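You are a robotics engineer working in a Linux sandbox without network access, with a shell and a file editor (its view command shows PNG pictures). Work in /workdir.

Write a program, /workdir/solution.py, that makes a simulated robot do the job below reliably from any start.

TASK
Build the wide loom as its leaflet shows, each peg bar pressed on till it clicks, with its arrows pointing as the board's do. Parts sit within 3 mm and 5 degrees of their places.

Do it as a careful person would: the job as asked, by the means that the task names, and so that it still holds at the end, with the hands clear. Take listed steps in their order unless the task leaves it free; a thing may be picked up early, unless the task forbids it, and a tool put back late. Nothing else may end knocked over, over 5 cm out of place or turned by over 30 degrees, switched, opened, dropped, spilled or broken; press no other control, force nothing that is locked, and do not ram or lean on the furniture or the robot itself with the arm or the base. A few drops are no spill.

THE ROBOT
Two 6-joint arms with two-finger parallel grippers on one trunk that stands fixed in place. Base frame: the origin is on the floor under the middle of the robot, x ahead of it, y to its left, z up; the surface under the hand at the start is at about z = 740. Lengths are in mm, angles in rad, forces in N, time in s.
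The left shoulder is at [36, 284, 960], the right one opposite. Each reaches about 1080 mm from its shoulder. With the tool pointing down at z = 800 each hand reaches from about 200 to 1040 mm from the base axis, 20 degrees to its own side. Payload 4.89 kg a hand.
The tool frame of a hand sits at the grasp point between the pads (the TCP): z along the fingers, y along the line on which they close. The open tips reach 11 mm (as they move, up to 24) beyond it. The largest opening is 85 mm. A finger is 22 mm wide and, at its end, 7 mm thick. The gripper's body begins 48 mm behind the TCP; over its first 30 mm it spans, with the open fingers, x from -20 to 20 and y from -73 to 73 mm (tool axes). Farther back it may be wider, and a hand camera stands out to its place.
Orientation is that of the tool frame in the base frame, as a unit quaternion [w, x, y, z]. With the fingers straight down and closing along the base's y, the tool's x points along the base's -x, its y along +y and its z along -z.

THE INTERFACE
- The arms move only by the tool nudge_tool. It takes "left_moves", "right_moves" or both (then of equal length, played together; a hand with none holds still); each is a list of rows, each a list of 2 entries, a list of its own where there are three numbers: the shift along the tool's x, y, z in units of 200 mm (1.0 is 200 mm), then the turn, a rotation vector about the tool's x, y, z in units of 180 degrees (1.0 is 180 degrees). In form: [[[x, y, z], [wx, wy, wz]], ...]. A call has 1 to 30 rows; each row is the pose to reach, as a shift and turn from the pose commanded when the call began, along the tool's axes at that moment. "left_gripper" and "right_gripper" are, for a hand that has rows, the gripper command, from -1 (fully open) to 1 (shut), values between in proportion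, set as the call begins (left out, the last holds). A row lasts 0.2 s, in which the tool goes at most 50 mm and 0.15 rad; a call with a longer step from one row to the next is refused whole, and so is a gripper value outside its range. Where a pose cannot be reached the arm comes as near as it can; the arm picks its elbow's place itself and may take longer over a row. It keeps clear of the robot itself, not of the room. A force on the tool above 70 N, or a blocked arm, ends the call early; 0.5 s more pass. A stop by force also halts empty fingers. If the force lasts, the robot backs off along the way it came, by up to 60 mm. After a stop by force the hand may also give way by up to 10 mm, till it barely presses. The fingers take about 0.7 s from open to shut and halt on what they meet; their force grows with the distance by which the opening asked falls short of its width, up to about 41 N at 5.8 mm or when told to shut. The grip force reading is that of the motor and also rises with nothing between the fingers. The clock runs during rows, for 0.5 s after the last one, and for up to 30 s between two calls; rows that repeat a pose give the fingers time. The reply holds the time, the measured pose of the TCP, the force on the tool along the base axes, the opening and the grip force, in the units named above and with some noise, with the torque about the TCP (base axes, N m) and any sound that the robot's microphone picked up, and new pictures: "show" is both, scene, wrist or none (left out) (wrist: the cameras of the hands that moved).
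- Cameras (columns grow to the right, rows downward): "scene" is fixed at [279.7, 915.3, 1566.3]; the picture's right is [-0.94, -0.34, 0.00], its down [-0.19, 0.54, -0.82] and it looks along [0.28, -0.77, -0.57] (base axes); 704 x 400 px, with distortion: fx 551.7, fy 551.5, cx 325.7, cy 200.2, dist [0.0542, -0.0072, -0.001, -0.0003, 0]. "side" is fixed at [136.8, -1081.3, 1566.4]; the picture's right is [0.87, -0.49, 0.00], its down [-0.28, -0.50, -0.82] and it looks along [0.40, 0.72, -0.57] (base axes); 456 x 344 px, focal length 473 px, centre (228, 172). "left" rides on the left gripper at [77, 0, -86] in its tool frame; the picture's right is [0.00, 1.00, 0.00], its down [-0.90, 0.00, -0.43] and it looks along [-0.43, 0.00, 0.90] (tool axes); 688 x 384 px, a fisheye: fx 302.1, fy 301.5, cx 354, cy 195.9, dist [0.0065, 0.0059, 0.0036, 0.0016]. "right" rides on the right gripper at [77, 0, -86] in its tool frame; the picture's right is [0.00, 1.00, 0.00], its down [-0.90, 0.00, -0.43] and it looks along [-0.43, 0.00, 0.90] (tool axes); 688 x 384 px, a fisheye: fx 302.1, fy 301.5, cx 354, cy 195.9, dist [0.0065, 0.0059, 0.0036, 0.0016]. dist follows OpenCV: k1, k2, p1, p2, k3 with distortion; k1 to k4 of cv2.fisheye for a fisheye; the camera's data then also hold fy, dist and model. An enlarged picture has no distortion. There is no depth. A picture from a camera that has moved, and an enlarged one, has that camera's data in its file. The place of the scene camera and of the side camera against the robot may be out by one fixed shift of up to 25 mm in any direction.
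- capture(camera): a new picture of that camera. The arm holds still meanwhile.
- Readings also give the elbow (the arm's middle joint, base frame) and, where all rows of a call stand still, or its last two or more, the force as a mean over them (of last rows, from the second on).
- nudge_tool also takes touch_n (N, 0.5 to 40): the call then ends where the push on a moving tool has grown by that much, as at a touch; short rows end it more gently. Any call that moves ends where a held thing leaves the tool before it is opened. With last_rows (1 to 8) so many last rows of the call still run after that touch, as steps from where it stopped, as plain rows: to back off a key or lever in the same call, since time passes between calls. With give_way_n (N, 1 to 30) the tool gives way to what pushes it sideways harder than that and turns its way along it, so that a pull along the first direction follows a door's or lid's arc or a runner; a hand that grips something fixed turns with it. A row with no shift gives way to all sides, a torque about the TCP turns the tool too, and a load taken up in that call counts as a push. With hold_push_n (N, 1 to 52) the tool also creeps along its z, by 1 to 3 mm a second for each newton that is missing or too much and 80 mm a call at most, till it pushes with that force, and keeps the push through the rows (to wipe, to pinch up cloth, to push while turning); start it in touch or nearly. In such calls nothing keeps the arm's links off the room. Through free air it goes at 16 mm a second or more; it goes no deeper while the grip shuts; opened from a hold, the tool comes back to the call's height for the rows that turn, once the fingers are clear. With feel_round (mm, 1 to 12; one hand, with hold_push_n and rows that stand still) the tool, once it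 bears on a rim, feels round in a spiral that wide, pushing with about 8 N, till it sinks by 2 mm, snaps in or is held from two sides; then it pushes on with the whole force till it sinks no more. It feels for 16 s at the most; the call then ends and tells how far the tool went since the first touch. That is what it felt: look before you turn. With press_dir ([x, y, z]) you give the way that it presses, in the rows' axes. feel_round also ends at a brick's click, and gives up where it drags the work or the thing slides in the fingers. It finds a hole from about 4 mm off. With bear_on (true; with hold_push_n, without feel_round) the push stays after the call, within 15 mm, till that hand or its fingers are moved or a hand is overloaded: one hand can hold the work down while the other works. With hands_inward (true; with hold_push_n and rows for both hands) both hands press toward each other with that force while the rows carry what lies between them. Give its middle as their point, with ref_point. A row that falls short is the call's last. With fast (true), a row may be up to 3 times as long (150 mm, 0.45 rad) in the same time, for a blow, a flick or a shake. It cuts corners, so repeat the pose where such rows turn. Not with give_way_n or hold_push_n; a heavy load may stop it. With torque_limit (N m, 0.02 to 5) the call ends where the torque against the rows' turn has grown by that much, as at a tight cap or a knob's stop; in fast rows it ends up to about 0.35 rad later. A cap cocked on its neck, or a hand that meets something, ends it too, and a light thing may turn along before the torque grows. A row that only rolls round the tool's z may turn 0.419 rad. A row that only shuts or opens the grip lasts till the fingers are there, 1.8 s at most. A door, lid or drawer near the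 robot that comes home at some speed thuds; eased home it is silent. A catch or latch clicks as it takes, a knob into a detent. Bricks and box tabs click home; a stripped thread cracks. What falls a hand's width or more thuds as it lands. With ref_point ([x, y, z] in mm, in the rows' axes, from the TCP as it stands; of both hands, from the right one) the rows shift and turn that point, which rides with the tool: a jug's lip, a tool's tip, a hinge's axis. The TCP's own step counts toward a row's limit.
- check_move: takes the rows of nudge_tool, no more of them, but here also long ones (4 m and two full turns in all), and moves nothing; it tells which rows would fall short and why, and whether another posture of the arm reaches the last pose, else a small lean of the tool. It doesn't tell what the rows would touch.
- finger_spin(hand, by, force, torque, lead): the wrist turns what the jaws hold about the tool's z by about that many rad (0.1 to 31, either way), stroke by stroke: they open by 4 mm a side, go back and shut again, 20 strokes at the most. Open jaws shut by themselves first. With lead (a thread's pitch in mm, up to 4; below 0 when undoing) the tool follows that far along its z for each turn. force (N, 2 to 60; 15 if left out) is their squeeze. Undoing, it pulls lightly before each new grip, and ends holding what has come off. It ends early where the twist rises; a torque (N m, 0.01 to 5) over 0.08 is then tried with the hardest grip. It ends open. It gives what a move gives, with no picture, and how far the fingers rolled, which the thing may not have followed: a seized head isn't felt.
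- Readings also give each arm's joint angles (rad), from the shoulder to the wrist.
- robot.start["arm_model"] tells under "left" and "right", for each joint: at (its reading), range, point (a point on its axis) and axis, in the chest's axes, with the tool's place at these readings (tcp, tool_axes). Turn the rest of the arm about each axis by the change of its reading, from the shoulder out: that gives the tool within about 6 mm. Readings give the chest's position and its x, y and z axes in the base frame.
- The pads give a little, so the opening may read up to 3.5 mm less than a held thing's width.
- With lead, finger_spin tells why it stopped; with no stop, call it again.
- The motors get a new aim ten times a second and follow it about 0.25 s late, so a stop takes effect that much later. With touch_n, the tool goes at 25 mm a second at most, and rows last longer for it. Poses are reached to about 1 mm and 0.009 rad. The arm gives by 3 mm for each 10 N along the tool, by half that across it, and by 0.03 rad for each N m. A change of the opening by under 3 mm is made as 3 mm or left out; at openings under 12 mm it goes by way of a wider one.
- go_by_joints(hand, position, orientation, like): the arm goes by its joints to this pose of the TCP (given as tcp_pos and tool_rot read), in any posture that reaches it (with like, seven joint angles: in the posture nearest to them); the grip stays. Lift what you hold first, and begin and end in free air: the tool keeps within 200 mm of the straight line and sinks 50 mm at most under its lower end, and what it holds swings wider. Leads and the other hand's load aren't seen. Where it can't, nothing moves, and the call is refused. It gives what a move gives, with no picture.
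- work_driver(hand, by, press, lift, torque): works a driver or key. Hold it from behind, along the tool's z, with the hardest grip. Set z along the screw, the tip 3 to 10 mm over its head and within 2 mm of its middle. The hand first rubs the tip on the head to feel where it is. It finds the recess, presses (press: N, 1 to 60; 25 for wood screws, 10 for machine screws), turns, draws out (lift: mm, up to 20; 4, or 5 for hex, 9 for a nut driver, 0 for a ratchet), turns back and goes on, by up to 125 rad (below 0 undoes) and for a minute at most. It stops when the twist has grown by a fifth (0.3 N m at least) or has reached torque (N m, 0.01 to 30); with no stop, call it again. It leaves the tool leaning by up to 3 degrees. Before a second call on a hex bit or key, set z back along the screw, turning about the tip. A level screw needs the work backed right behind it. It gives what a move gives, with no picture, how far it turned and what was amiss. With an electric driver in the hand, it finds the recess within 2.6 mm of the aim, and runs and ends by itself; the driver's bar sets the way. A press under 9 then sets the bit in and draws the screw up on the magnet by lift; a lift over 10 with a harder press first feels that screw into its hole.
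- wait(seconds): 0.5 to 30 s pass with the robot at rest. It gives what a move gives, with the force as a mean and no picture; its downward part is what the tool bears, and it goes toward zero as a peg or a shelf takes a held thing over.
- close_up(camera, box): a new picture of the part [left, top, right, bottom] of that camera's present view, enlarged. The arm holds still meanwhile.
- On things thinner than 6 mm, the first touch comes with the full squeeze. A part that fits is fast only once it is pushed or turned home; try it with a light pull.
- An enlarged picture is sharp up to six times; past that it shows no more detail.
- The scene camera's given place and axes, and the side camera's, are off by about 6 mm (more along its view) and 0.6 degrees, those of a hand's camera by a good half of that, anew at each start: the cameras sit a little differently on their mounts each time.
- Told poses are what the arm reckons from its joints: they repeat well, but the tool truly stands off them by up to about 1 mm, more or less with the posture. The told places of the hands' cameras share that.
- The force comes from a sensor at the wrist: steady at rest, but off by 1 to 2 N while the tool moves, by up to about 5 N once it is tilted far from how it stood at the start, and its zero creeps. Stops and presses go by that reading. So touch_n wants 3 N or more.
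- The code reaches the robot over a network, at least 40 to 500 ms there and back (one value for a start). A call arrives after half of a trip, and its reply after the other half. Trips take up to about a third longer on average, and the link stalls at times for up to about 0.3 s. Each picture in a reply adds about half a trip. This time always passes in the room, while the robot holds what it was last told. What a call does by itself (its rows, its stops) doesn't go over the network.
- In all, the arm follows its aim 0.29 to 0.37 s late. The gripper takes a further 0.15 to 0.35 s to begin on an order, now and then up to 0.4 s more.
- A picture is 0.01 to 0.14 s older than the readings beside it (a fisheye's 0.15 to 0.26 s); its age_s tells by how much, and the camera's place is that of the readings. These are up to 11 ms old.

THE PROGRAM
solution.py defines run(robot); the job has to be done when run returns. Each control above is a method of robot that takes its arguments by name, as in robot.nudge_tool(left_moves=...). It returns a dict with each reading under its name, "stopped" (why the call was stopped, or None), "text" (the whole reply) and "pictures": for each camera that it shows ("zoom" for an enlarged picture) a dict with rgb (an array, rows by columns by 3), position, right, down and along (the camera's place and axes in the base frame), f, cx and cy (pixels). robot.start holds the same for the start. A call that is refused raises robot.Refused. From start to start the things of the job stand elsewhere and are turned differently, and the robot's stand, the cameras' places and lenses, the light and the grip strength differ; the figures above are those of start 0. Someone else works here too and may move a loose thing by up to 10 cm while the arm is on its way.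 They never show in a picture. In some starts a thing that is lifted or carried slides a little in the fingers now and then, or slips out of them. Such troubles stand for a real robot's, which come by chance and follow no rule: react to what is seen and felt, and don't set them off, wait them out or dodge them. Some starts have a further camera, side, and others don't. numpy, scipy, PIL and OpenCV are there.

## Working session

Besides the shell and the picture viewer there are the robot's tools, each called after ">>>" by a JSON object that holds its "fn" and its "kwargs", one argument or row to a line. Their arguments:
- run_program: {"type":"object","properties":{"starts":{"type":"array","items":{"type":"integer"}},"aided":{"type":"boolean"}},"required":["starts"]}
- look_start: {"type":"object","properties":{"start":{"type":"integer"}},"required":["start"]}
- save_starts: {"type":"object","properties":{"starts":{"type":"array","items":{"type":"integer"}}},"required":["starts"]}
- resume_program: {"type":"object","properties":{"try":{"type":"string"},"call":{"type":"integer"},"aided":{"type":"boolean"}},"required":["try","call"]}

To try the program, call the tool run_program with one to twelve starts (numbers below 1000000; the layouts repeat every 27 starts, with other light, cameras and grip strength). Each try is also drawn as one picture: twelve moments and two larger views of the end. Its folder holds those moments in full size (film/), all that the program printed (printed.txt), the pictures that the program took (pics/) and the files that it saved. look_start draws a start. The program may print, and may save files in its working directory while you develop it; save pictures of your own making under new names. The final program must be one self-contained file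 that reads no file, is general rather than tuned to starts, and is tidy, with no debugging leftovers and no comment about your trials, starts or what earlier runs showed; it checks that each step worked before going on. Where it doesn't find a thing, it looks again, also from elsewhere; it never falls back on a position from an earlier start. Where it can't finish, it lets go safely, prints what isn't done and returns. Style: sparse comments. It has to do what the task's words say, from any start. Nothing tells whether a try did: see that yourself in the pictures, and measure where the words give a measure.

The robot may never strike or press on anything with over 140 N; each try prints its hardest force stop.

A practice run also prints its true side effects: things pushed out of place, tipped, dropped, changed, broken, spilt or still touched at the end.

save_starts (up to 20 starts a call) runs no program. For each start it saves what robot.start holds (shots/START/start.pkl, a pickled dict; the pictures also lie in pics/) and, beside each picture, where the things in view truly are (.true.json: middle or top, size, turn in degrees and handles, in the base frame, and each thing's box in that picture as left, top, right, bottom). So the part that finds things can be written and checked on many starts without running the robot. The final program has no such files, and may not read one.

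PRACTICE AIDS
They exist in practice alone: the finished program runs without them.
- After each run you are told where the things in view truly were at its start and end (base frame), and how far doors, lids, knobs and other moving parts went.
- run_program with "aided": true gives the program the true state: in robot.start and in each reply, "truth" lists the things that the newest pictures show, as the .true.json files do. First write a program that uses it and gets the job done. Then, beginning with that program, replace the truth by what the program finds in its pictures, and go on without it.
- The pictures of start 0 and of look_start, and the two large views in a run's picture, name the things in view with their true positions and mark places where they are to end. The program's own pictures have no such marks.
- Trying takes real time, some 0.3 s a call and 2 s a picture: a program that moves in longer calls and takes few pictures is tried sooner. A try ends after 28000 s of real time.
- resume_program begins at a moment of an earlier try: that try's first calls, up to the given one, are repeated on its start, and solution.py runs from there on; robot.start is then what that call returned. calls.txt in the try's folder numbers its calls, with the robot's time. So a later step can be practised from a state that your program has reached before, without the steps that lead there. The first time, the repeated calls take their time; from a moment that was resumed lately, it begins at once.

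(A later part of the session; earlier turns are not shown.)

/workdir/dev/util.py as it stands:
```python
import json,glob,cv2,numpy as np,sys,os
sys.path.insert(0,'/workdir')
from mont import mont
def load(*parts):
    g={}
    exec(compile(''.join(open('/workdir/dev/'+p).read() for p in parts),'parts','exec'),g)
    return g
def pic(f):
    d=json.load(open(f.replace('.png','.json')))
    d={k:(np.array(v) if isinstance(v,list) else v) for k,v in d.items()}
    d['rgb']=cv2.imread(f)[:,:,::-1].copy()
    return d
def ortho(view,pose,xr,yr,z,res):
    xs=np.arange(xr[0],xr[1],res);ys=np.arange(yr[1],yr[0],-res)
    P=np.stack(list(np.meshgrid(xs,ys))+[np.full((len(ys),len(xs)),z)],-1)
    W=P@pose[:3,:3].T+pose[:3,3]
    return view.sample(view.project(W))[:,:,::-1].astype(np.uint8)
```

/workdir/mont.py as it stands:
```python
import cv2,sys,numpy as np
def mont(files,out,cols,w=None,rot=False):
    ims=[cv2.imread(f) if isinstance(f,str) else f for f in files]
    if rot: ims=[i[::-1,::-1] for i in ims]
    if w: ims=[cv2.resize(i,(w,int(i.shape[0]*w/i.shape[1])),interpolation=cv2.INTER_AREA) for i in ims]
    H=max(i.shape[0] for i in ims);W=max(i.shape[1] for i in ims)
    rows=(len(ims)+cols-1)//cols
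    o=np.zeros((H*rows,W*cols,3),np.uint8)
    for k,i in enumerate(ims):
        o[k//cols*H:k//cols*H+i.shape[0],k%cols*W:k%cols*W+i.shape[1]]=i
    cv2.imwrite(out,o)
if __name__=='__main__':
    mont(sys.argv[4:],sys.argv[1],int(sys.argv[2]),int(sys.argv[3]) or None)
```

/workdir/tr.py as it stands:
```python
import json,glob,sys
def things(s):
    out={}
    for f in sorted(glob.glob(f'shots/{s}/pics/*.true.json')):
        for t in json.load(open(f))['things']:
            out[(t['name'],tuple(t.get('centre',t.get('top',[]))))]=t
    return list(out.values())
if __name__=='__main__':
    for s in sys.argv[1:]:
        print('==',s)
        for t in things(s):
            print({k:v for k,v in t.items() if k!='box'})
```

>>> {"fn": "resume_program", "kwargs": {
  "try": "012_start0",
  "call": 61
}}

```text
start 0: the program ran to its end; ended at 111 s after 11 calls; force stops 0; side effects: wl bar2 is still touched; picture: runs/013_start0/film.png
truly, at the start (base frame, mm): loom board middle [540.0, -116.0, 755.0], turned -34.0 degrees; stud rail middle [853.0, -167.0, 748.0], turned -9.0 degrees; stud rail middle [871.0, -1.0, 748.0], turned 175.0 degrees; stud rail middle [906.0, -210.0, 748.0], turned 5.0 degrees; stud rail middle [519.0, 135.0, 748.0], turned 118.0 degrees; pink peg bar middle [742.0, -142.0, 748.0], turned -99.0 degrees; pink peg bar middle [726.0, 122.0, 753.0], turned -84.0 degrees; teal peg bar middle [686.0, -435.0, 748.0], turned -159.0 degrees; teal peg bar middle [777.0, 206.0, 748.0], turned 179.0 degrees; yellow peg bar middle [758.0, -311.0, 748.0], turned -119.0 degrees; yellow peg bar middle [796.0, 100.0, 753.0], turned -113.0 degrees; teal peg bar middle [903.0, -394.0, 748.0], turned 32.0 degrees; teal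 peg bar middle [920.0, 179.0, 748.0], turned 78.0 degrees; pink peg bar middle [604.0, 222.0, 748.0], turned -175.0 degrees; pink peg bar middle [611.0, -326.0, 748.0], turned -126.0 degrees; large gear middle [666.0, -555.0, 767.0], turned -90.0 degrees
truly, at the end (base frame, mm): loom board middle [540.0, -116.0, 755.0], turned -34.0 degrees; stud rail middle [521.0, -100.0, 768.0], turned -34.0 degrees; stud rail middle [871.0, -1.0, 748.0], turned 175.0 degrees; stud rail middle [906.0, -210.0, 748.0], turned 5.0 degrees; stud rail middle [480.0, -71.0, 768.0], turned 145.0 degrees; pink peg bar middle [742.0, -142.0, 748.0], turned -99.0 degrees; pink peg bar middle [523.0, -43.0, 785.0], turned -35.0 degrees; teal peg bar middle [686.0, -435.0, 748.0], turned -159.0 degrees; teal peg bar middle [777.0, 206.0, 748.0], turned 179.0 degrees; yellow peg bar middle [758.0, -311.0, 748.0], turned -119.0 degrees; yellow peg bar middle [796.0, 100.0, 753.0], turned -113.0 degrees; teal peg bar middle [903.0, -394.0, 748.0], turned 32.0 degrees; teal peg bar middle [920.0, 179.0, 748.0], turned 78.0 degrees; pink peg bar middle [604.0, 222.0, 748.0], turned -175.0 degrees; pink peg bar middle [611.0, -326.0, 748.0], turned -126.0 degrees
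['stopped', 'text', 'clock', 'left_tcp_pos', 'left_tool_rot', 'left_force', 'left_wrist_torque', 'left_finger_gap', 'left_grip_force', 'left_joint angles', 'left_elbow', 'right_tcp_pos', 'right_tool_rot', 'right_force', 'right_wrist_torque', 'right_finger_gap', 'right_grip_force', 'right_joint angles', 'right_elbow', "right joints allow a turn about the tool's z of", 'chest position', 'chest axes', 'pictures', 'arm_model']
2.2299999999999045 [0.7 0.4 1. ] ["right joints allow a turn about the tool's z of: [3.491, -2.443]", "stopped in row 11 (right hand): the force on the tool changed by as much as was asked; the commanded pose now lies on the row's line, as far along as the tool got"]
8 2.03 [-1.5 -0.7  7.2] ["right joints allow a turn about the tool's z of: [3.491, -2.443]"]
11 1.93 [-1.9 -1.1  9.8] ["right joints allow a turn about the tool's z of: [3.491, -2.443]"]
14 1.93 [-2.5 -1.2 12.2] ["right joints allow a turn about the tool's z of: [3.491, -2.443]"]
17 1.83 [-3.2 -1.7 16.9] ["right joints allow a turn about the tool's z of: [3.491, -2.443]"]
20 0.63 [-3.8 -2.7 19.9] ["right joints allow a turn about the tool's z of: [3.491, -2.443]", 'heard: snap']
23 -0.07 [-4.7 -2.8 22.8] ["right joints allow a turn about the tool's z of: [3.491, -2.443]"]
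['stopped', 'text', 'clock', 'left_tcp_pos', 'left_tool_rot', 'left_force', 'left_wrist_torque', 'left_finger_gap', 'left_grip_force', 'left_joint angles', 'left_elbow', 'right_tcp_pos', 'right_tool_rot', 'right_force', 'right_wrist_torque', 'right_finger_gap', 'right_grip_force', 'right_joint angles', 'right_elbow', "right joints allow a turn about the tool's z of", 'chest position', 'chest axes', 'pictures', 'arm_model', 'stopped in row 11 (right hand)', 'left_mean force', 'right_mean force', 'heard']
-0.17 [-4.7 -3.1 22.2] ["right joints allow a turn about the tool's z of: [3.491, -2.443]"]
52.8 -0.17 [0.2 0.4 0.3] ["right joints allow a turn about the tool's z of: [3.491, -2.443]"]
52.8 -0.77 [ 0.2 -0.1  0.7] ["right joints allow a turn about the tool's z of: [3.491, -2.443]", "stopped in row 2 (right hand): the force on the tool changed by as much as was asked; the commanded pose now lies on the row's line, as far along as the tool got"]
```

```bash
cd /workdir; ls runs/013_start0/pics | tail -4; cat runs/013_start0/calls.txt | tail -12; cp $(ls runs/013_start0/pics/*zoom.png | tail -1) pics/a.png
```

```text
092_zoom.json
092_zoom.png
61 92.7 s nudge_tool
62 95.4 s nudge_tool
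63 97.3 s nudge_tool
64 99.3 s nudge_tool
65 101.2 s nudge_tool
66 103.1 s nudge_tool
67 105.2 s nudge_tool
68 107.1 s nudge_tool
69 108.3 s nudge_tool
70 110.0 s nudge_tool
71 111.1 s nudge_tool
72 111.2 s close_up
```

View /workdir/pics/a.png

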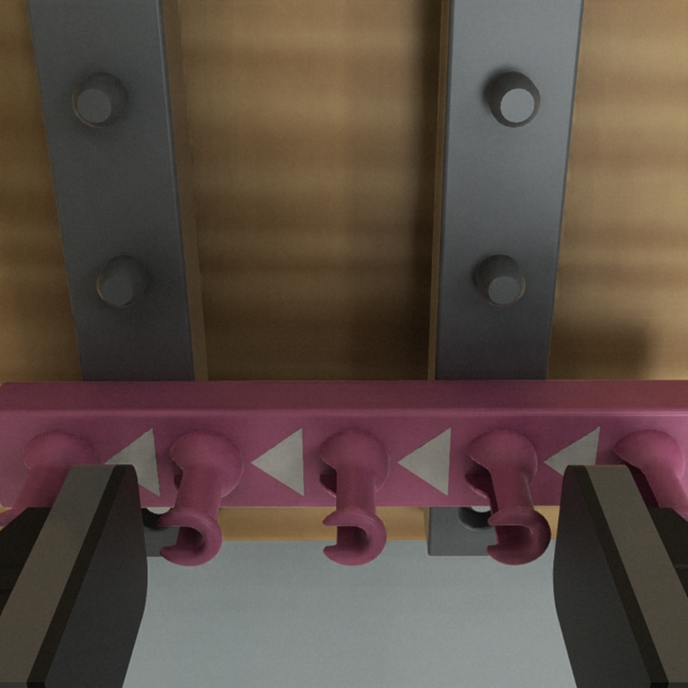

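```bash
cd /workdir/dev; cat > e7.py <<'EOF'

def extra(r): return [l[:60] for l in r['text'].split('\n') if not l.startswith(('left_','right','chest','clock'))]
def run(robot):
    r=robot.start
    print(r['right_tcp_pos'],r['right_force'],r['right_finger_gap'])
    r=robot.nudge_tool(right_moves=[[[0,0,0],[0,0,0]]],right_gripper=1-2*53/85);print('open',r['right_tcp_pos'],r['right_force'],r['right_finger_gap'],extra(r))
    r=robot.wait(seconds=1);print('wait',r['right_tcp_pos'],r['right_force'],r['right_finger_gap'],extra(r))
    for k in range(6):
        r=robot.nudge_tool(right_moves=[[[0,0,-2/200],[0,0,0]]]);print('up2',r['right_tcp_pos'],r['right_force'],r['right_finger_gap'],extra(r))
EOF
cp e7.py ../solution.py
```

```text
(no output)
```

>>> {"fn": "resume_program", "kwargs": {
  "try": "013_start0",
  "call": 69
}}

```text
start 0: the program ran to its end; ended at 117 s after 8 calls; force stops 0; side effects: none; picture: runs/014_start0/film.png
truly, at the start (base frame, mm): loom board middle [540.0, -116.0, 755.0], turned -34.0 degrees; stud rail middle [853.0, -167.0, 748.0], turned -9.0 degrees; stud rail middle [871.0, -1.0, 748.0], turned 175.0 degrees; stud rail middle [906.0, -210.0, 748.0], turned 5.0 degrees; stud rail middle [519.0, 135.0, 748.0], turned 118.0 degrees; pink peg bar middle [742.0, -142.0, 748.0], turned -99.0 degrees; pink peg bar middle [726.0, 122.0, 753.0], turned -84.0 degrees; teal peg bar middle [686.0, -435.0, 748.0], turned -159.0 degrees; teal peg bar middle [777.0, 206.0, 748.0], turned 179.0 degrees; yellow peg bar middle [758.0, -311.0, 748.0], turned -119.0 degrees; yellow peg bar middle [796.0, 100.0, 753.0], turned -113.0 degrees; teal peg bar middle [903.0, -394.0, 748.0], turned 32.0 degrees; teal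 peg bar middle [920.0, 179.0, 748.0], turned 78.0 degrees; pink peg bar middle [604.0, 222.0, 748.0], turned -175.0 degrees; pink peg bar middle [611.0, -326.0, 748.0], turned -126.0 degrees; large gear middle [666.0, -555.0, 767.0], turned -90.0 degrees
truly, at the end (base frame, mm): loom board middle [540.0, -116.0, 755.0], turned -34.0 degrees; stud rail middle [521.0, -100.0, 768.0], turned -34.0 degrees; stud rail middle [871.0, -1.0, 748.0], turned 175.0 degrees; stud rail middle [906.0, -210.0, 748.0], turned 5.0 degrees; stud rail middle [480.0, -71.0, 768.0], turned 145.0 degrees; pink peg bar middle [742.0, -142.0, 748.0], turned -99.0 degrees; pink peg bar middle [523.0, -43.0, 785.0], turned -35.0 degrees; teal peg bar middle [686.0, -435.0, 748.0], turned -159.0 degrees; teal peg bar middle [777.0, 206.0, 748.0], turned 179.0 degrees; yellow peg bar middle [758.0, -311.0, 748.0], turned -119.0 degrees; yellow peg bar middle [796.0, 100.0, 753.0], turned -113.0 degrees; teal peg bar middle [903.0, -394.0, 748.0], turned 32.0 degrees; teal peg bar middle [920.0, 179.0, 748.0], turned 78.0 degrees; pink peg bar middle [604.0, 222.0, 748.0], turned -175.0 degrees; pink peg bar middle [611.0, -326.0, 748.0], turned -126.0 degrees
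[524.2, -41.9, 813.6] [-4.7, -3.1, 22.2] 47.4
open [524.2, -41.9, 813.6] [0.2, 0.4, 0.3] 52.8 []
wait [524.2, -41.9, 813.6] [0.3, 0.3, 0.4] 52.8 []
up2 [524.5, -41.8, 812.8] [-2.8, -2.9, 15.1] 53.8 []
up2 [524.4, -41.8, 812.9] [-2.3, -1.6, 9.4] 53.1 []
up2 [524.4, -41.7, 812.9] [-2.0, -0.6, 7.5] 53.1 []
up2 [524.3, -41.6, 813.0] [-1.2, 0.0, 3.1] 52.8 []
up2 [524.3, -41.7, 814.6] [0.3, 0.3, 0.4] 52.8 []
up2 [524.1, -41.9, 816.6] [1.2, 0.6, -0.4] 52.8 []
```

```bash
cd /workdir; sed -n 12,30p runs/012_start0/calls.txt | tr '\n' ';'; cd dev; cat > e7.py <<'EOF'

def extra(r): return [l[:60] for l in r['text'].split('\n') if not l.startswith(('left_','right','chest','clock'))]
def run(robot):
    r=robot.start
    print(r['right_tcp_pos'],r['right_force'],r['right_finger_gap'])
    r=robot.nudge_tool(right_moves=[[[0,0,10/200],[0,0,0]]]);print('d10',r['right_tcp_pos'],r['right_force'],extra(r))
    for k in range(9):
        r=robot.nudge_tool(right_moves=[[[0,0,1/200],[0,0,0]]]);print('d1',r['right_tcp_pos'],r['right_force'],extra(r))
    for k in range(3):
        r=robot.nudge_tool(right_moves=[[[0,0,-4/200],[0,0,0]]]);print('u4',r['right_tcp_pos'],r['right_force'],extra(r))
EOF
cp e7.py ../solution.py
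```

```text
12 23.2 s nudge_tool;13 25.2 s nudge_tool;14 25.3 s close_up;15 26.3 s nudge_tool;16 27.3 s nudge_tool;17 28.4 s nudge_tool;18 29.6 s nudge_tool;19 30.8 s nudge_tool;20 32.0 s nudge_tool;21 33.9 s nudge_tool;22 35.5 s nudge_tool;23 38.8 s nudge_tool;24 39.8 s nudge_tool;25 39.9 s close_up;26 44.1 s nudge_tool;27 44.3 s close_up;28 45.6 s nudge_tool;29 46.8 s nudge_tool;30 46.9 s close_up;
```

>>> {"fn": "resume_program", "kwargs": {
  "try": "012_start0",
  "call": 25
}}

```text
start 0: the program ran to its end; ended at 52 s after 13 calls; force stops 0; side effects: wl rail4 is still touched; picture: runs/015_start0/film.png
truly, at the start (base frame, mm): loom board middle [540.0, -116.0, 755.0], turned -34.0 degrees; stud rail middle [853.0, -167.0, 748.0], turned -9.0 degrees; stud rail middle [871.0, -1.0, 748.0], turned 175.0 degrees; stud rail middle [906.0, -210.0, 748.0], turned 5.0 degrees; stud rail middle [519.0, 135.0, 748.0], turned 118.0 degrees; pink peg bar middle [742.0, -142.0, 748.0], turned -99.0 degrees; pink peg bar middle [726.0, 122.0, 753.0], turned -84.0 degrees; teal peg bar middle [686.0, -435.0, 748.0], turned -159.0 degrees; teal peg bar middle [777.0, 206.0, 748.0], turned 179.0 degrees; yellow peg bar middle [758.0, -311.0, 748.0], turned -119.0 degrees; yellow peg bar middle [796.0, 100.0, 753.0], turned -113.0 degrees; teal peg bar middle [903.0, -394.0, 748.0], turned 32.0 degrees; teal peg bar middle [920.0, 179.0, 748.0], turned 78.0 degrees; pink peg bar middle [604.0, 222.0, 748.0], turned -175.0 degrees; pink peg bar middle [611.0, -326.0, 748.0], turned -126.0 degrees; large gear middle [666.0, -555.0, 767.0], turned -90.0 degrees
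truly, at the end (base frame, mm): loom board middle [540.0, -116.0, 755.0], turned -34.0 degrees; stud rail middle [853.0, -167.0, 748.0], turned -9.0 degrees; stud rail middle [871.0, -1.0, 748.0], turned 175.0 degrees; stud rail middle [906.0, -210.0, 748.0], turned 5.0 degrees; stud rail middle [480.0, -71.0, 776.0], turned 145.0 degrees; pink peg bar middle [742.0, -142.0, 748.0], turned -99.0 degrees; pink peg bar middle [726.0, 122.0, 753.0], turned -84.0 degrees; teal peg bar middle [686.0, -435.0, 748.0], turned -159.0 degrees; teal peg bar middle [777.0, 206.0, 748.0], turned 179.0 degrees; yellow peg bar middle [758.0, -311.0, 748.0], turned -119.0 degrees; yellow peg bar middle [796.0, 100.0, 753.0], turned -113.0 degrees; teal peg bar middle [903.0, -394.0, 748.0], turned 32.0 degrees; teal peg bar middle [920.0, 179.0, 748.0], turned 78.0 degrees; pink peg bar middle [604.0, 222.0, 748.0], turned -175.0 degrees; pink peg bar middle [611.0, -326.0, 748.0], turned -126.0 degrees
[480.5, -70.8, 800.3] [0.2, 0.0, -0.6] 16.0
d10 [480.6, -70.7, 790.8] [-0.3, 0.3, -0.5] []
d1 [480.4, -70.4, 789.5] [0.7, 0.4, 0.0] []
d1 [480.3, -70.3, 788.5] [0.5, -0.1, 0.4] []
d1 [480.3, -70.5, 787.4] [0.6, -0.3, -0.1] []
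d1 [480.2, -70.6, 786.9] [0.7, -0.3, 1.6] []
d1 [480.2, -70.5, 786.9] [0.9, -0.2, 2.4] []
d1 [480.2, -70.4, 786.9] [1.4, 0.4, 3.6] []
d1 [480.3, -70.3, 786.9] [-0.6, -1.0, 8.3] []
d1 [480.4, -70.2, 786.9] [-1.3, -1.3, 11.1] []
d1 [480.4, -70.2, 786.9] [-1.9, -1.3, 13.6] []
u4 [480.4, -70.1, 786.8] [0.6, -1.1, 2.7] []
u4 [480.5, -70.0, 789.6] [0.9, 0.3, -0.7] []
u4 [480.6, -70.2, 793.7] [0.2, -0.5, -0.9] []
```

```bash
cd /workdir/dev
sed -i "/print(round(a.posture/d" e5.py; cat p1_geom.py p2_fit.py p3_arm.py e5.py > ../solution.py
```

```text
(no output)
```

>>> {"fn": "run_program", "kwargs": {
  "starts": [0,3,5,7,9,11,13,19,22,25],
  "aided": true
}}

```text
start 0: the program ran to its end; ended at 59 s after 37 calls; force stops 0; side effects: none; picture: runs/016_start0/film.png
truly, at the start (base frame, mm): loom board middle [540.0, -116.0, 755.0], turned -34.0 degrees; stud rail middle [853.0, -167.0, 748.0], turned -9.0 degrees; stud rail middle [871.0, -1.0, 748.0], turned 175.0 degrees; stud rail middle [906.0, -210.0, 748.0], turned 5.0 degrees; stud rail middle [519.0, 135.0, 748.0], turned 118.0 degrees; pink peg bar middle [742.0, -142.0, 748.0], turned -99.0 degrees; pink peg bar middle [726.0, 122.0, 753.0], turned -84.0 degrees; teal peg bar middle [686.0, -435.0, 748.0], turned -159.0 degrees; teal peg bar middle [777.0, 206.0, 748.0], turned 179.0 degrees; yellow peg bar middle [758.0, -311.0, 748.0], turned -119.0 degrees; yellow peg bar middle [796.0, 100.0, 753.0], turned -113.0 degrees; teal peg bar middle [903.0, -394.0, 748.0], turned 32.0 degrees; teal peg bar middle [920.0, 179.0, 748.0], turned 78.0 degrees; pink peg bar middle [604.0, 222.0, 748.0], turned -175.0 degrees; pink peg bar middle [611.0, -326.0, 748.0], turned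 -126.0 degrees; large gear middle [666.0, -555.0, 767.0], turned -90.0 degrees
truly, at the end (base frame, mm): loom board middle [540.0, -116.0, 755.0], turned -34.0 degrees; stud rail middle [853.0, -167.0, 748.0], turned -9.0 degrees; stud rail middle [871.0, -1.0, 748.0], turned 175.0 degrees; stud rail middle [906.0, -210.0, 748.0], turned 5.0 degrees; stud rail middle [519.0, 135.0, 748.0], turned 118.0 degrees; pink peg bar middle [742.0, -142.0, 748.0], turned -99.0 degrees; pink peg bar middle [726.0, 122.0, 753.0], turned -84.0 degrees; teal peg bar middle [686.0, -435.0, 748.0], turned -159.0 degrees; teal peg bar middle [777.0, 206.0, 748.0], turned 179.0 degrees; yellow peg bar middle [758.0, -311.0, 748.0], turned -119.0 degrees; yellow peg bar middle [796.0, 100.0, 753.0], turned -113.0 degrees; teal peg bar middle [903.0, -394.0, 748.0], turned 32.0 degrees; teal peg bar middle [920.0, 179.0, 748.0], turned 78.0 degrees; pink peg bar middle [604.0, 222.0, 748.0], turned -175.0 degrees; pink peg bar middle [611.0, -326.0, 748.0], turned -126.0 degrees; large gear middle [666.0, -555.0, 767.0], turned -90.0 degrees
left [ 0.4 -2.8  0.6] [0.15 0.3  0.5 ] [ 540.8 -113.9] 0.99
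right [ 0.7 -1.9  6.4] [-0.24  0.17  0.  ] [ 542.3 -113.2] 1.0

start 3: the program ran to its end; ended at 69 s after 37 calls; force stops 0; side effects: none; picture: runs/016_start3/film.png
truly, at the start (base frame, mm): loom board middle [653.0, -62.0, 755.0], turned -86.0 degrees; stud rail middle [805.0, -162.0, 748.0], turned 7.0 degrees; stud rail middle [785.0, 105.0, 748.0], turned -1.0 degrees; stud rail middle [853.0, -170.0, 748.0], turned -2.0 degrees; stud rail middle [843.0, 64.0, 748.0], turned 21.0 degrees; pink peg bar middle [449.0, -183.0, 748.0], turned 67.0 degrees; pink peg bar middle [432.0, 85.0, 748.0], turned -120.0 degrees; teal peg bar middle [600.0, -301.0, 753.0], turned -85.0 degrees; teal peg bar middle [585.0, 195.0, 748.0], turned -89.0 degrees; yellow peg bar middle [437.0, -317.0, 748.0], turned 147.0 degrees; yellow peg bar middle [778.0, 279.0, 748.0], turned 145.0 degrees; teal peg bar middle [845.0, -342.0, 748.0], turned -163.0 degrees; teal peg bar middle [685.0, 188.0, 748.0], turned -13.0 degrees; pink peg bar middle [681.0, 109.0, 748.0], turned 11.0 degrees; pink peg bar middle [680.0, -265.0, 748.0], turned 42.0 degrees; large gear middle [616.0, -505.0, 767.0], turned -90.0 degrees
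truly, at the end (base frame, mm): loom board middle [653.0, -62.0, 755.0], turned -86.0 degrees; stud rail middle [805.0, -162.0, 748.0], turned 7.0 degrees; stud rail middle [785.0, 105.0, 748.0], turned -1.0 degrees; stud rail middle [853.0, -170.0, 748.0], turned -2.0 degrees; stud rail middle [843.0, 64.0, 748.0], turned 21.0 degrees; pink peg bar middle [449.0, -183.0, 748.0], turned 67.0 degrees; pink peg bar middle [432.0, 85.0, 748.0], turned -120.0 degrees; teal peg bar middle [600.0, -301.0, 753.0], turned -85.0 degrees; teal peg bar middle [585.0, 195.0, 748.0], turned -89.0 degrees; yellow peg bar middle [437.0, -317.0, 748.0], turned 147.0 degrees; yellow peg bar middle [778.0, 279.0, 748.0], turned 145.0 degrees; teal peg bar middle [845.0, -342.0, 748.0], turned -163.0 degrees; teal peg bar middle [685.0, 188.0, 748.0], turned -13.0 degrees; pink peg bar middle [681.0, 109.0, 748.0], turned 11.0 degrees; pink peg bar middle [680.0, -265.0, 748.0], turned 42.0 degrees; large gear middle [616.0, -505.0, 767.0], turned -90.0 degrees
left [-2.2  3.2 -2.7] [-0.26  0.28  0.02] [655.3 -61. ] 1.0
right [ 2.4 -4.5 -4.1] [-0.21  0.11 -0.04] [656.4 -60.3] 1.0

start 5: the program ran to its end; ended at 60 s after 37 calls; force stops 0; side effects: none; picture: runs/016_start5/film.png
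truly, at the start (base frame, mm): loom board middle [729.0, 1.0, 755.0], turned -91.0 degrees; stud rail middle [857.0, -135.0, 748.0], turned -7.0 degrees; stud rail middle [841.0, 229.0, 748.0], turned -163.0 degrees; stud rail middle [792.0, -326.0, 748.0], turned 100.0 degrees; stud rail middle [887.0, 57.0, 748.0], turned -157.0 degrees; pink peg bar middle [884.0, -255.0, 748.0], turned 170.0 degrees; pink peg bar middle [511.0, 3.0, 748.0], turned -70.0 degrees; teal peg bar middle [533.0, -111.0, 748.0], turned 37.0 degrees; teal peg bar middle [492.0, 188.0, 748.0], turned -43.0 degrees; yellow peg bar middle [775.0, -227.0, 753.0], turned 87.0 degrees; yellow peg bar middle [775.0, 244.0, 748.0], turned 89.0 degrees; teal peg bar middle [611.0, -130.0, 748.0], turned -91.0 degrees; teal peg bar middle [598.0, 139.0, 748.0], turned -81.0 degrees; pink peg bar middle [617.0, 333.0, 748.0], turned 156.0 degrees; pink peg bar middle [625.0, -244.0, 748.0], turned -164.0 degrees; large gear middle [666.0, -455.0, 767.0], turned -90.0 degrees
truly, at the end (base frame, mm): loom board middle [729.0, 1.0, 755.0], turned -91.0 degrees; stud rail middle [857.0, -135.0, 748.0], turned -7.0 degrees; stud rail middle [841.0, 229.0, 748.0], turned -163.0 degrees; stud rail middle [792.0, -326.0, 748.0], turned 100.0 degrees; stud rail middle [887.0, 57.0, 748.0], turned -157.0 degrees; pink peg bar middle [884.0, -255.0, 748.0], turned 170.0 degrees; pink peg bar middle [511.0, 3.0, 748.0], turned -70.0 degrees; teal peg bar middle [533.0, -111.0, 748.0], turned 37.0 degrees; teal peg bar middle [492.0, 188.0, 748.0], turned -43.0 degrees; yellow peg bar middle [775.0, -227.0, 753.0], turned 87.0 degrees; yellow peg bar middle [775.0, 244.0, 748.0], turned 89.0 degrees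; teal peg bar middle [611.0, -130.0, 748.0], turned -91.0 degrees; teal peg bar middle [598.0, 139.0, 748.0], turned -81.0 degrees; pink peg bar middle [617.0, 333.0, 748.0], turned 156.0 degrees; pink peg bar middle [625.0, -244.0, 748.0], turned -164.0 degrees; large gear middle [666.0, -455.0, 767.0], turned -90.0 degrees
left [ 0.1  3.7 -0.1] [0.26 0.   0.34] [731.5  -0. ] 0.99
right [ 0.9 -0.3  6.7] [-0.28  0.4   0.09] [730.5   0.9] 0.99

start 7: the program ran to its end; ended at 58 s after 37 calls; force stops 0; side effects: none; picture: runs/016_start7/film.png
truly, at the start (base frame, mm): loom board middle [759.0, -94.0, 755.0], turned -86.0 degrees; stud rail middle [532.0, -70.0, 748.0], turned -121.0 degrees; stud rail middle [878.0, 221.0, 748.0], turned -171.0 degrees; stud rail middle [892.0, -199.0, 748.0], turned -1.0 degrees; stud rail middle [893.0, -32.0, 748.0], turned 7.0 degrees; pink peg bar middle [777.0, -300.0, 748.0], turned 46.0 degrees; pink peg bar middle [759.0, 76.0, 748.0], turned -1.0 degrees; teal peg bar middle [656.0, -339.0, 748.0], turned 47.0 degrees; teal peg bar middle [700.0, 200.0, 748.0], turned -37.0 degrees; yellow peg bar middle [888.0, -400.0, 748.0], turned -119.0 degrees; yellow peg bar middle [622.0, 90.0, 748.0], turned 4.0 degrees; teal peg bar middle [489.0, -293.0, 748.0], turned -106.0 degrees; teal peg bar middle [785.0, 165.0, 748.0], turned -86.0 degrees; pink peg bar middle [527.0, 22.0, 748.0], turned 174.0 degrees; pink peg bar middle [574.0, -202.0, 748.0], turned 133.0 degrees; small gear middle [766.0, -505.0, 768.0], turned -90.0 degrees
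truly, at the end (base frame, mm): loom board middle [759.0, -94.0, 755.0], turned -86.0 degrees; stud rail middle [532.0, -70.0, 748.0], turned -121.0 degrees; stud rail middle [878.0, 221.0, 748.0], turned -171.0 degrees; stud rail middle [892.0, -199.0, 748.0], turned -1.0 degrees; stud rail middle [893.0, -32.0, 748.0], turned 7.0 degrees; pink peg bar middle [777.0, -300.0, 748.0], turned 46.0 degrees; pink peg bar middle [759.0, 76.0, 748.0], turned -1.0 degrees; teal peg bar middle [656.0, -339.0, 748.0], turned 47.0 degrees; teal peg bar middle [700.0, 200.0, 748.0], turned -37.0 degrees; yellow peg bar middle [888.0, -400.0, 748.0], turned -119.0 degrees; yellow peg bar middle [622.0, 90.0, 748.0], turned 4.0 degrees; teal peg bar middle [489.0, -293.0, 748.0], turned -106.0 degrees; teal peg bar middle [785.0, 165.0, 748.0], turned -86.0 degrees; pink peg bar middle [527.0, 22.0, 748.0], turned 174.0 degrees; pink peg bar middle [574.0, -202.0, 748.0], turned 133.0 degrees; large gear middle [666.0, -555.0, 767.0], turned -90.0 degrees
left [ 3.  -1.3 -2.9] [ 0.12 -0.06  0.07] [761.7 -93.3] 1.0
right [ 5.2  0.6 -5.6] [ 0.4  -0.65 -0.2 ] [762.3 -93.4] 0.99

start 9: the program ran to its end; ended at 62 s after 37 calls; force stops 0; side effects: none; picture: runs/016_start9/film.png
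truly, at the start (base frame, mm): loom board middle [565.0, -39.0, 755.0], turned 47.0 degrees; stud rail middle [801.0, -215.0, 748.0], turned -2.0 degrees; stud rail middle [809.0, -13.0, 748.0], turned -1.0 degrees; stud rail middle [844.0, -199.0, 748.0], turned -2.0 degrees; stud rail middle [851.0, 78.0, 748.0], turned -1.0 degrees; pink peg bar middle [543.0, -269.0, 748.0], turned 103.0 degrees; pink peg bar middle [432.0, 180.0, 748.0], turned -179.0 degrees; teal peg bar middle [716.0, -255.0, 748.0], turned 152.0 degrees; teal peg bar middle [672.0, 198.0, 748.0], turned 6.0 degrees; yellow peg bar middle [582.0, -392.0, 748.0], turned 36.0 degrees; yellow peg bar middle [749.0, -40.0, 748.0], turned 95.0 degrees; teal peg bar middle [824.0, -393.0, 748.0], turned -50.0 degrees; teal peg bar middle [764.0, 156.0, 753.0], turned -77.0 degrees; pink peg bar middle [834.0, 252.0, 748.0], turned -22.0 degrees; pink peg bar middle [610.0, -273.0, 753.0], turned -80.0 degrees; small gear middle [716.0, -455.0, 768.0], turned -90.0 degrees
truly, at the end (base frame, mm): loom board middle [565.0, -39.0, 755.0], turned 47.0 degrees; stud rail middle [801.0, -215.0, 748.0], turned -2.0 degrees; stud rail middle [809.0, -13.0, 748.0], turned -1.0 degrees; stud rail middle [844.0, -199.0, 748.0], turned -2.0 degrees; stud rail middle [851.0, 78.0, 748.0], turned -1.0 degrees; pink peg bar middle [543.0, -269.0, 748.0], turned 103.0 degrees; pink peg bar middle [432.0, 180.0, 748.0], turned -179.0 degrees; teal peg bar middle [716.0, -255.0, 748.0], turned 152.0 degrees; teal peg bar middle [672.0, 198.0, 748.0], turned 6.0 degrees; yellow peg bar middle [582.0, -392.0, 748.0], turned 36.0 degrees; yellow peg bar middle [749.0, -40.0, 748.0], turned 95.0 degrees;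 teal peg bar middle [824.0, -393.0, 748.0], turned -50.0 degrees; teal peg bar middle [764.0, 156.0, 753.0], turned -77.0 degrees; pink peg bar middle [834.0, 252.0, 748.0], turned -22.0 degrees; pink peg bar middle [610.0, -273.0, 753.0], turned -80.0 degrees; large gear middle [616.0, -505.0, 767.0], turned -90.0 degrees
left [-0.3 -1.8  3.2] [0.04 0.47 0.37] [562.4 -38.2] 0.99
right [ 0.9  2.5 -7.6] [-0.35 -0.48 -0.7 ] [563.3 -37.6] 0.93

start 11: the program ran to its end; ended at 65 s after 37 calls; force stops 0; side effects: none; picture: runs/016_start11/film.png
truly, at the start (base frame, mm): loom board middle [674.0, 63.0, 755.0], turned 179.0 degrees; stud rail middle [831.0, -13.0, 748.0], turned -1.0 degrees; stud rail middle [909.0, 30.0, 748.0], turned 7.0 degrees; stud rail middle [889.0, -143.0, 748.0], turned 7.0 degrees; stud rail middle [958.0, 95.0, 748.0], turned -2.0 degrees; pink peg bar middle [622.0, -236.0, 748.0], turned 18.0 degrees; pink peg bar middle [748.0, 346.0, 748.0], turned 79.0 degrees; teal peg bar middle [608.0, -130.0, 748.0], turned -44.0 degrees; teal peg bar middle [652.0, 233.0, 748.0], turned 176.0 degrees; yellow peg bar middle [914.0, -297.0, 748.0], turned -116.0 degrees; yellow peg bar middle [888.0, 185.0, 748.0], turned -97.0 degrees; teal peg bar middle [759.0, -316.0, 748.0], turned 1.0 degrees; teal peg bar middle [816.0, 323.0, 748.0], turned 99.0 degrees; pink peg bar middle [752.0, 217.0, 753.0], turned 78.0 degrees; pink peg bar middle [734.0, -171.0, 753.0], turned -98.0 degrees; large gear middle [716.0, -455.0, 767.0], turned -90.0 degrees
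truly, at the end (base frame, mm): loom board middle [674.0, 63.0, 755.0], turned 179.0 degrees; stud rail middle [831.0, -13.0, 748.0], turned -1.0 degrees; stud rail middle [909.0, 30.0, 748.0], turned 7.0 degrees; stud rail middle [889.0, -143.0, 748.0], turned 7.0 degrees; stud rail middle [958.0, 95.0, 748.0], turned -2.0 degrees; pink peg bar middle [622.0, -236.0, 748.0], turned 18.0 degrees; pink peg bar middle [748.0, 346.0, 748.0], turned 79.0 degrees; teal peg bar middle [608.0, -130.0, 748.0], turned -44.0 degrees; teal peg bar middle [652.0, 233.0, 748.0], turned 176.0 degrees; yellow peg bar middle [914.0, -297.0, 748.0], turned -116.0 degrees; yellow peg bar middle [888.0, 185.0, 748.0], turned -97.0 degrees; teal peg bar middle [759.0, -316.0, 748.0], turned 1.0 degrees; teal peg bar middle [816.0, 323.0, 748.0], turned 99.0 degrees; pink peg bar middle [752.0, 217.0, 753.0], turned 78.0 degrees; pink peg bar middle [734.0, -171.0, 753.0], turned -98.0 degrees; large gear middle [716.0, -455.0, 767.0], turned -90.0 degrees
left [ 2.5  0.9 -3.9] [ 0.27  0.31 -0.09] [674.6  61.1] 1.0
right [-2.4  1.9 -2.6] [-0.15 -0.18 -0.05] [673.6  60.4] 0.96

start 13: the program ran to its end; ended at 58 s after 37 calls; force stops 0; side effects: none; picture: runs/016_start13/film.png
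truly, at the start (base frame, mm): loom board middle [686.0, 48.0, 755.0], turned -89.0 degrees; stud rail middle [810.0, -42.0, 748.0], turned -3.0 degrees; stud rail middle [801.0, 286.0, 748.0], turned -169.0 degrees; stud rail middle [852.0, -49.0, 748.0], turned 3.0 degrees; stud rail middle [825.0, 124.0, 748.0], turned 16.0 degrees; pink peg bar middle [519.0, -132.0, 748.0], turned 159.0 degrees; pink peg bar middle [633.0, 277.0, 753.0], turned -87.0 degrees; teal peg bar middle [776.0, -297.0, 748.0], turned -9.0 degrees; teal peg bar middle [550.0, 372.0, 748.0], turned -113.0 degrees; yellow peg bar middle [718.0, -182.0, 748.0], turned 81.0 degrees; yellow peg bar middle [402.0, 124.0, 748.0], turned -131.0 degrees; teal peg bar middle [826.0, -192.0, 748.0], turned -131.0 degrees; teal peg bar middle [505.0, 126.0, 748.0], turned -88.0 degrees; pink peg bar middle [646.0, 389.0, 748.0], turned 3.0 degrees; pink peg bar middle [566.0, -308.0, 748.0], turned -42.0 degrees; small gear middle [716.0, -355.0, 768.0], turned -90.0 degrees
truly, at the end (base frame, mm): loom board middle [686.0, 48.0, 755.0], turned -89.0 degrees; stud rail middle [810.0, -42.0, 748.0], turned -3.0 degrees; stud rail middle [801.0, 286.0, 748.0], turned -169.0 degrees; stud rail middle [852.0, -49.0, 748.0], turned 3.0 degrees; stud rail middle [825.0, 124.0, 748.0], turned 16.0 degrees; pink peg bar middle [519.0, -132.0, 748.0], turned 159.0 degrees; pink peg bar middle [633.0, 277.0, 753.0], turned -87.0 degrees; teal peg bar middle [776.0, -297.0, 748.0], turned -9.0 degrees; teal peg bar middle [550.0, 372.0, 748.0], turned -113.0 degrees; yellow peg bar middle [718.0, -182.0, 748.0], turned 81.0 degrees; yellow peg bar middle [402.0, 124.0, 748.0], turned -131.0 degrees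; teal peg bar middle [826.0, -192.0, 748.0], turned -131.0 degrees; teal peg bar middle [505.0, 126.0, 748.0], turned -88.0 degrees; pink peg bar middle [646.0, 389.0, 748.0], turned 3.0 degrees; pink peg bar middle [566.0, -308.0, 748.0], turned -42.0 degrees; large gear middle [616.0, -405.0, 767.0], turned -90.0 degrees
left [ 1.  -1.2  0.9] [-0.11  0.1   0.93] [687.4  47.6] 0.99
right [ 1.7 -1.8 -2.5] [-0.11  0.32 -0.54] [688.6  48.5] 1.0

start 19: the program ran to its end; ended at 62 s after 37 calls; force stops 0; side effects: none; picture: runs/016_start19/film.png
truly, at the start (base frame, mm): loom board middle [662.0, -51.0, 755.0], turned 12.0 degrees; stud rail middle [852.0, -39.0, 748.0], turned -8.0 degrees; stud rail middle [852.0, 164.0, 748.0], turned 13.0 degrees; stud rail middle [901.0, -137.0, 748.0], turned -1.0 degrees; stud rail middle [901.0, 92.0, 748.0], turned 1.0 degrees; pink peg bar middle [873.0, -300.0, 748.0], turned -90.0 degrees; pink peg bar middle [709.0, 168.0, 748.0], turned -93.0 degrees; teal peg bar middle [623.0, -348.0, 748.0], turned -71.0 degrees; teal peg bar middle [553.0, 208.0, 748.0], turned -63.0 degrees; yellow peg bar middle [722.0, -243.0, 748.0], turned -163.0 degrees; yellow peg bar middle [821.0, 338.0, 748.0], turned 25.0 degrees; teal peg bar middle [773.0, -329.0, 748.0], turned 177.0 degrees; teal peg bar middle [768.0, 259.0, 748.0], turned 17.0 degrees; pink peg bar middle [537.0, 117.0, 748.0], turned -174.0 degrees; pink peg bar middle [542.0, -267.0, 748.0], turned 84.0 degrees; large gear middle [666.0, -455.0, 767.0], turned -90.0 degrees
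truly, at the end (base frame, mm): loom board middle [662.0, -51.0, 755.0], turned 12.0 degrees; stud rail middle [852.0, -39.0, 748.0], turned -8.0 degrees; stud rail middle [852.0, 164.0, 748.0], turned 13.0 degrees; stud rail middle [901.0, -137.0, 748.0], turned -1.0 degrees; stud rail middle [901.0, 92.0, 748.0], turned 1.0 degrees; pink peg bar middle [873.0, -300.0, 748.0], turned -90.0 degrees; pink peg bar middle [709.0, 168.0, 748.0], turned -93.0 degrees; teal peg bar middle [623.0, -348.0, 748.0], turned -71.0 degrees; teal peg bar middle [553.0, 208.0, 748.0], turned -63.0 degrees; yellow peg bar middle [722.0, -243.0, 748.0], turned -163.0 degrees; yellow peg bar middle [821.0, 338.0, 748.0], turned 25.0 degrees; teal peg bar middle [773.0, -329.0, 748.0], turned 177.0 degrees; teal peg bar middle [768.0, 259.0, 748.0], turned 17.0 degrees; pink peg bar middle [537.0, 117.0, 748.0], turned -174.0 degrees; pink peg bar middle [542.0, -267.0, 748.0], turned 84.0 degrees; large gear middle [666.0, -455.0, 767.0], turned -90.0 degrees
left [-0.3 -2.3 -0.6] [-0.05  0.66  0.03] [661.6 -48.9] 1.0
right [0.3 4.1 4. ] [-0.28  0.19 -0.37] [661.5 -47.1] 1.0

start 22: the program ran to its end; ended at 67 s after 37 calls; force stops 0; side effects: none; picture: runs/016_start22/film.png
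truly, at the start (base frame, mm): loom board middle [733.0, -97.0, 755.0], turned -89.0 degrees; stud rail middle [555.0, -191.0, 748.0], turned 73.0 degrees; stud rail middle [853.0, -20.0, 748.0], turned 3.0 degrees; stud rail middle [886.0, -192.0, 748.0], turned 5.0 degrees; stud rail middle [909.0, -16.0, 748.0], turned 11.0 degrees; pink peg bar middle [874.0, -319.0, 748.0], turned 159.0 degrees; pink peg bar middle [759.0, 134.0, 748.0], turned 130.0 degrees; teal peg bar middle [578.0, -286.0, 748.0], turned -177.0 degrees; teal peg bar middle [515.0, -94.0, 748.0], turned -165.0 degrees; yellow peg bar middle [786.0, -295.0, 753.0], turned 90.0 degrees; yellow peg bar middle [566.0, 179.0, 748.0], turned -144.0 degrees; teal peg bar middle [895.0, -384.0, 748.0], turned 10.0 degrees; teal peg bar middle [867.0, 187.0, 748.0], turned -177.0 degrees; pink peg bar middle [544.0, -2.0, 748.0], turned -45.0 degrees; pink peg bar middle [739.0, -414.0, 748.0], turned 159.0 degrees; small gear middle [766.0, -505.0, 768.0], turned -90.0 degrees
truly, at the end (base frame, mm): loom board middle [733.0, -97.0, 755.0], turned -89.0 degrees; stud rail middle [555.0, -191.0, 748.0], turned 73.0 degrees; stud rail middle [853.0, -20.0, 748.0], turned 3.0 degrees; stud rail middle [886.0, -192.0, 748.0], turned 5.0 degrees; stud rail middle [909.0, -16.0, 748.0], turned 11.0 degrees; pink peg bar middle [874.0, -319.0, 748.0], turned 159.0 degrees; pink peg bar middle [759.0, 134.0, 748.0], turned 130.0 degrees; teal peg bar middle [578.0, -286.0, 748.0], turned -177.0 degrees; teal peg bar middle [515.0, -94.0, 748.0], turned -165.0 degrees; yellow peg bar middle [786.0, -295.0, 753.0], turned 90.0 degrees; yellow peg bar middle [566.0, 179.0, 748.0], turned -144.0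 degrees; teal peg bar middle [895.0, -384.0, 748.0], turned 10.0 degrees; teal peg bar middle [867.0, 187.0, 748.0], turned -177.0 degrees; pink peg bar middle [544.0, -2.0, 748.0], turned -45.0 degrees; pink peg bar middle [739.0, -414.0, 748.0], turned 159.0 degrees; large gear middle [666.0, -555.0, 767.0], turned -90.0 degrees
left [ 0.8 -1.6 -7. ] [-0.23 -0.21 -0.32] [735.1 -96.4] 1.0
right [-0.9  2.8 -4.1] [0.27 0.33 0.09] [736.  -97.1] 1.0

start 25: the program ran to its end; ended at 57 s after 37 calls; force stops 0; side effects: none; picture: runs/016_start25/film.png
truly, at the start (base frame, mm): loom board middle [679.0, 50.0, 755.0], turned -90.0 degrees; stud rail middle [794.0, -38.0, 748.0], turned 3.0 degrees; stud rail middle [798.0, 207.0, 748.0], turned 9.0 degrees; stud rail middle [857.0, 1.0, 748.0], turned -10.0 degrees; stud rail middle [862.0, 184.0, 748.0], turned 2.0 degrees; pink peg bar middle [392.0, -125.0, 748.0], turned -28.0 degrees; pink peg bar middle [674.0, 313.0, 748.0], turned -94.0 degrees; teal peg bar middle [453.0, 34.0, 748.0], turned -135.0 degrees; teal peg bar middle [485.0, 172.0, 748.0], turned 138.0 degrees; yellow peg bar middle [692.0, -166.0, 748.0], turned -10.0 degrees; yellow peg bar middle [513.0, 322.0, 748.0], turned 131.0 degrees; teal peg bar middle [796.0, -275.0, 748.0], turned 77.0 degrees; teal peg bar middle [776.0, 342.0, 748.0], turned -173.0 degrees; pink peg bar middle [534.0, 42.0, 748.0], turned -90.0 degrees; pink peg bar middle [547.0, -281.0, 748.0], turned -173.0 degrees; small gear middle [716.0, -355.0, 768.0], turned -90.0 degrees
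truly, at the end (base frame, mm): loom board middle [679.0, 50.0, 755.0], turned -90.0 degrees; stud rail middle [794.0, -38.0, 748.0], turned 3.0 degrees; stud rail middle [798.0, 207.0, 748.0], turned 9.0 degrees; stud rail middle [857.0, 1.0, 748.0], turned -10.0 degrees; stud rail middle [862.0, 184.0, 748.0], turned 2.0 degrees; pink peg bar middle [392.0, -125.0, 748.0], turned -28.0 degrees; pink peg bar middle [674.0, 313.0, 748.0], turned -94.0 degrees; teal peg bar middle [453.0, 34.0, 748.0], turned -135.0 degrees; teal peg bar middle [485.0, 172.0, 748.0], turned 138.0 degrees; yellow peg bar middle [692.0, -166.0, 748.0], turned -10.0 degrees; yellow peg bar middle [513.0, 322.0, 748.0], turned 131.0 degrees; teal peg bar middle [796.0, -275.0, 748.0], turned 77.0 degrees; teal peg bar middle [776.0, 342.0, 748.0], turned -173.0 degrees; pink peg bar middle [534.0, 42.0, 748.0], turned -90.0 degrees; pink peg bar middle [547.0, -281.0, 748.0], turned -173.0 degrees; large gear middle [616.0, -405.0, 767.0], turned -90.0 degrees
left [-2.5 -1.6  5.2] [-0.43  0.41  0.03] [681.3  49.5] 0.93
right [ 4.4  0.5 -1.1] [ 0.05 -0.35 -0.25] [680.7  48.8] 0.95
```

```bash
cd /workdir/dev; cat > t_data.py <<'EOF'
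from util import *
import pickle
sys.path.insert(0,'/workdir')
os.chdir('/workdir')
import tr
RUNS={int(f.split('start')[1].split('/')[0]):f for f in sorted(glob.glob('/workdir/runs/01[06]_start*/data.pkl'))}
def data(g,s):
    d=pickle.load(open(RUNS[s],'rb'))
    def mk(x):
        v=g['View'].__new__(g['View']); v.__dict__.update(x); v.rgb=v.rgb.astype(np.float32); return v
    for k in ('survey','cal'): d[k]={n:[mk(x) for x in V] for n,V in d[k].items()}
    return d
def truth(g,s):
    shift,turn_z,turn_x=g['shift'],g['turn_z'],g['turn_x']
    out=[]
    for t in tr.things(s%27):
        x,y,_=t['centre']
        if t['name']=='loom board': out.append(('board',shift(x,y,740)@turn_z(t['yaw'])@shift(0,2.5,0)))
        elif t['name']=='stud rail': out.append(('rail',shift(x,y,740)@turn_z(t['yaw']+90)))
        elif 'peg bar' in t['name']:
            out.append((t['name'].split()[0],shift(x,y,740)@turn_z(t['yaw']) if t['tilt']<10 else shift(x,y,748)@turn_z(t['yaw'])@turn_x(90)@shift(0,0,-13)))
    return out
if __name__=='__main__':
    g=load('p1_geom.py','p2_fit.py')
    ims=[]
    for s in (0,3,5,7,9,11):
        d=data(g,s)
        for n in ('left','right'):
            for v in d['survey'][n]: ims.append(v.rgb[::-1,::-1,::-1].astype(np.uint8))
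    mont(ims,'pics/a.png',6,300)
EOF
python t_data.py
```

```text
(no output)
```

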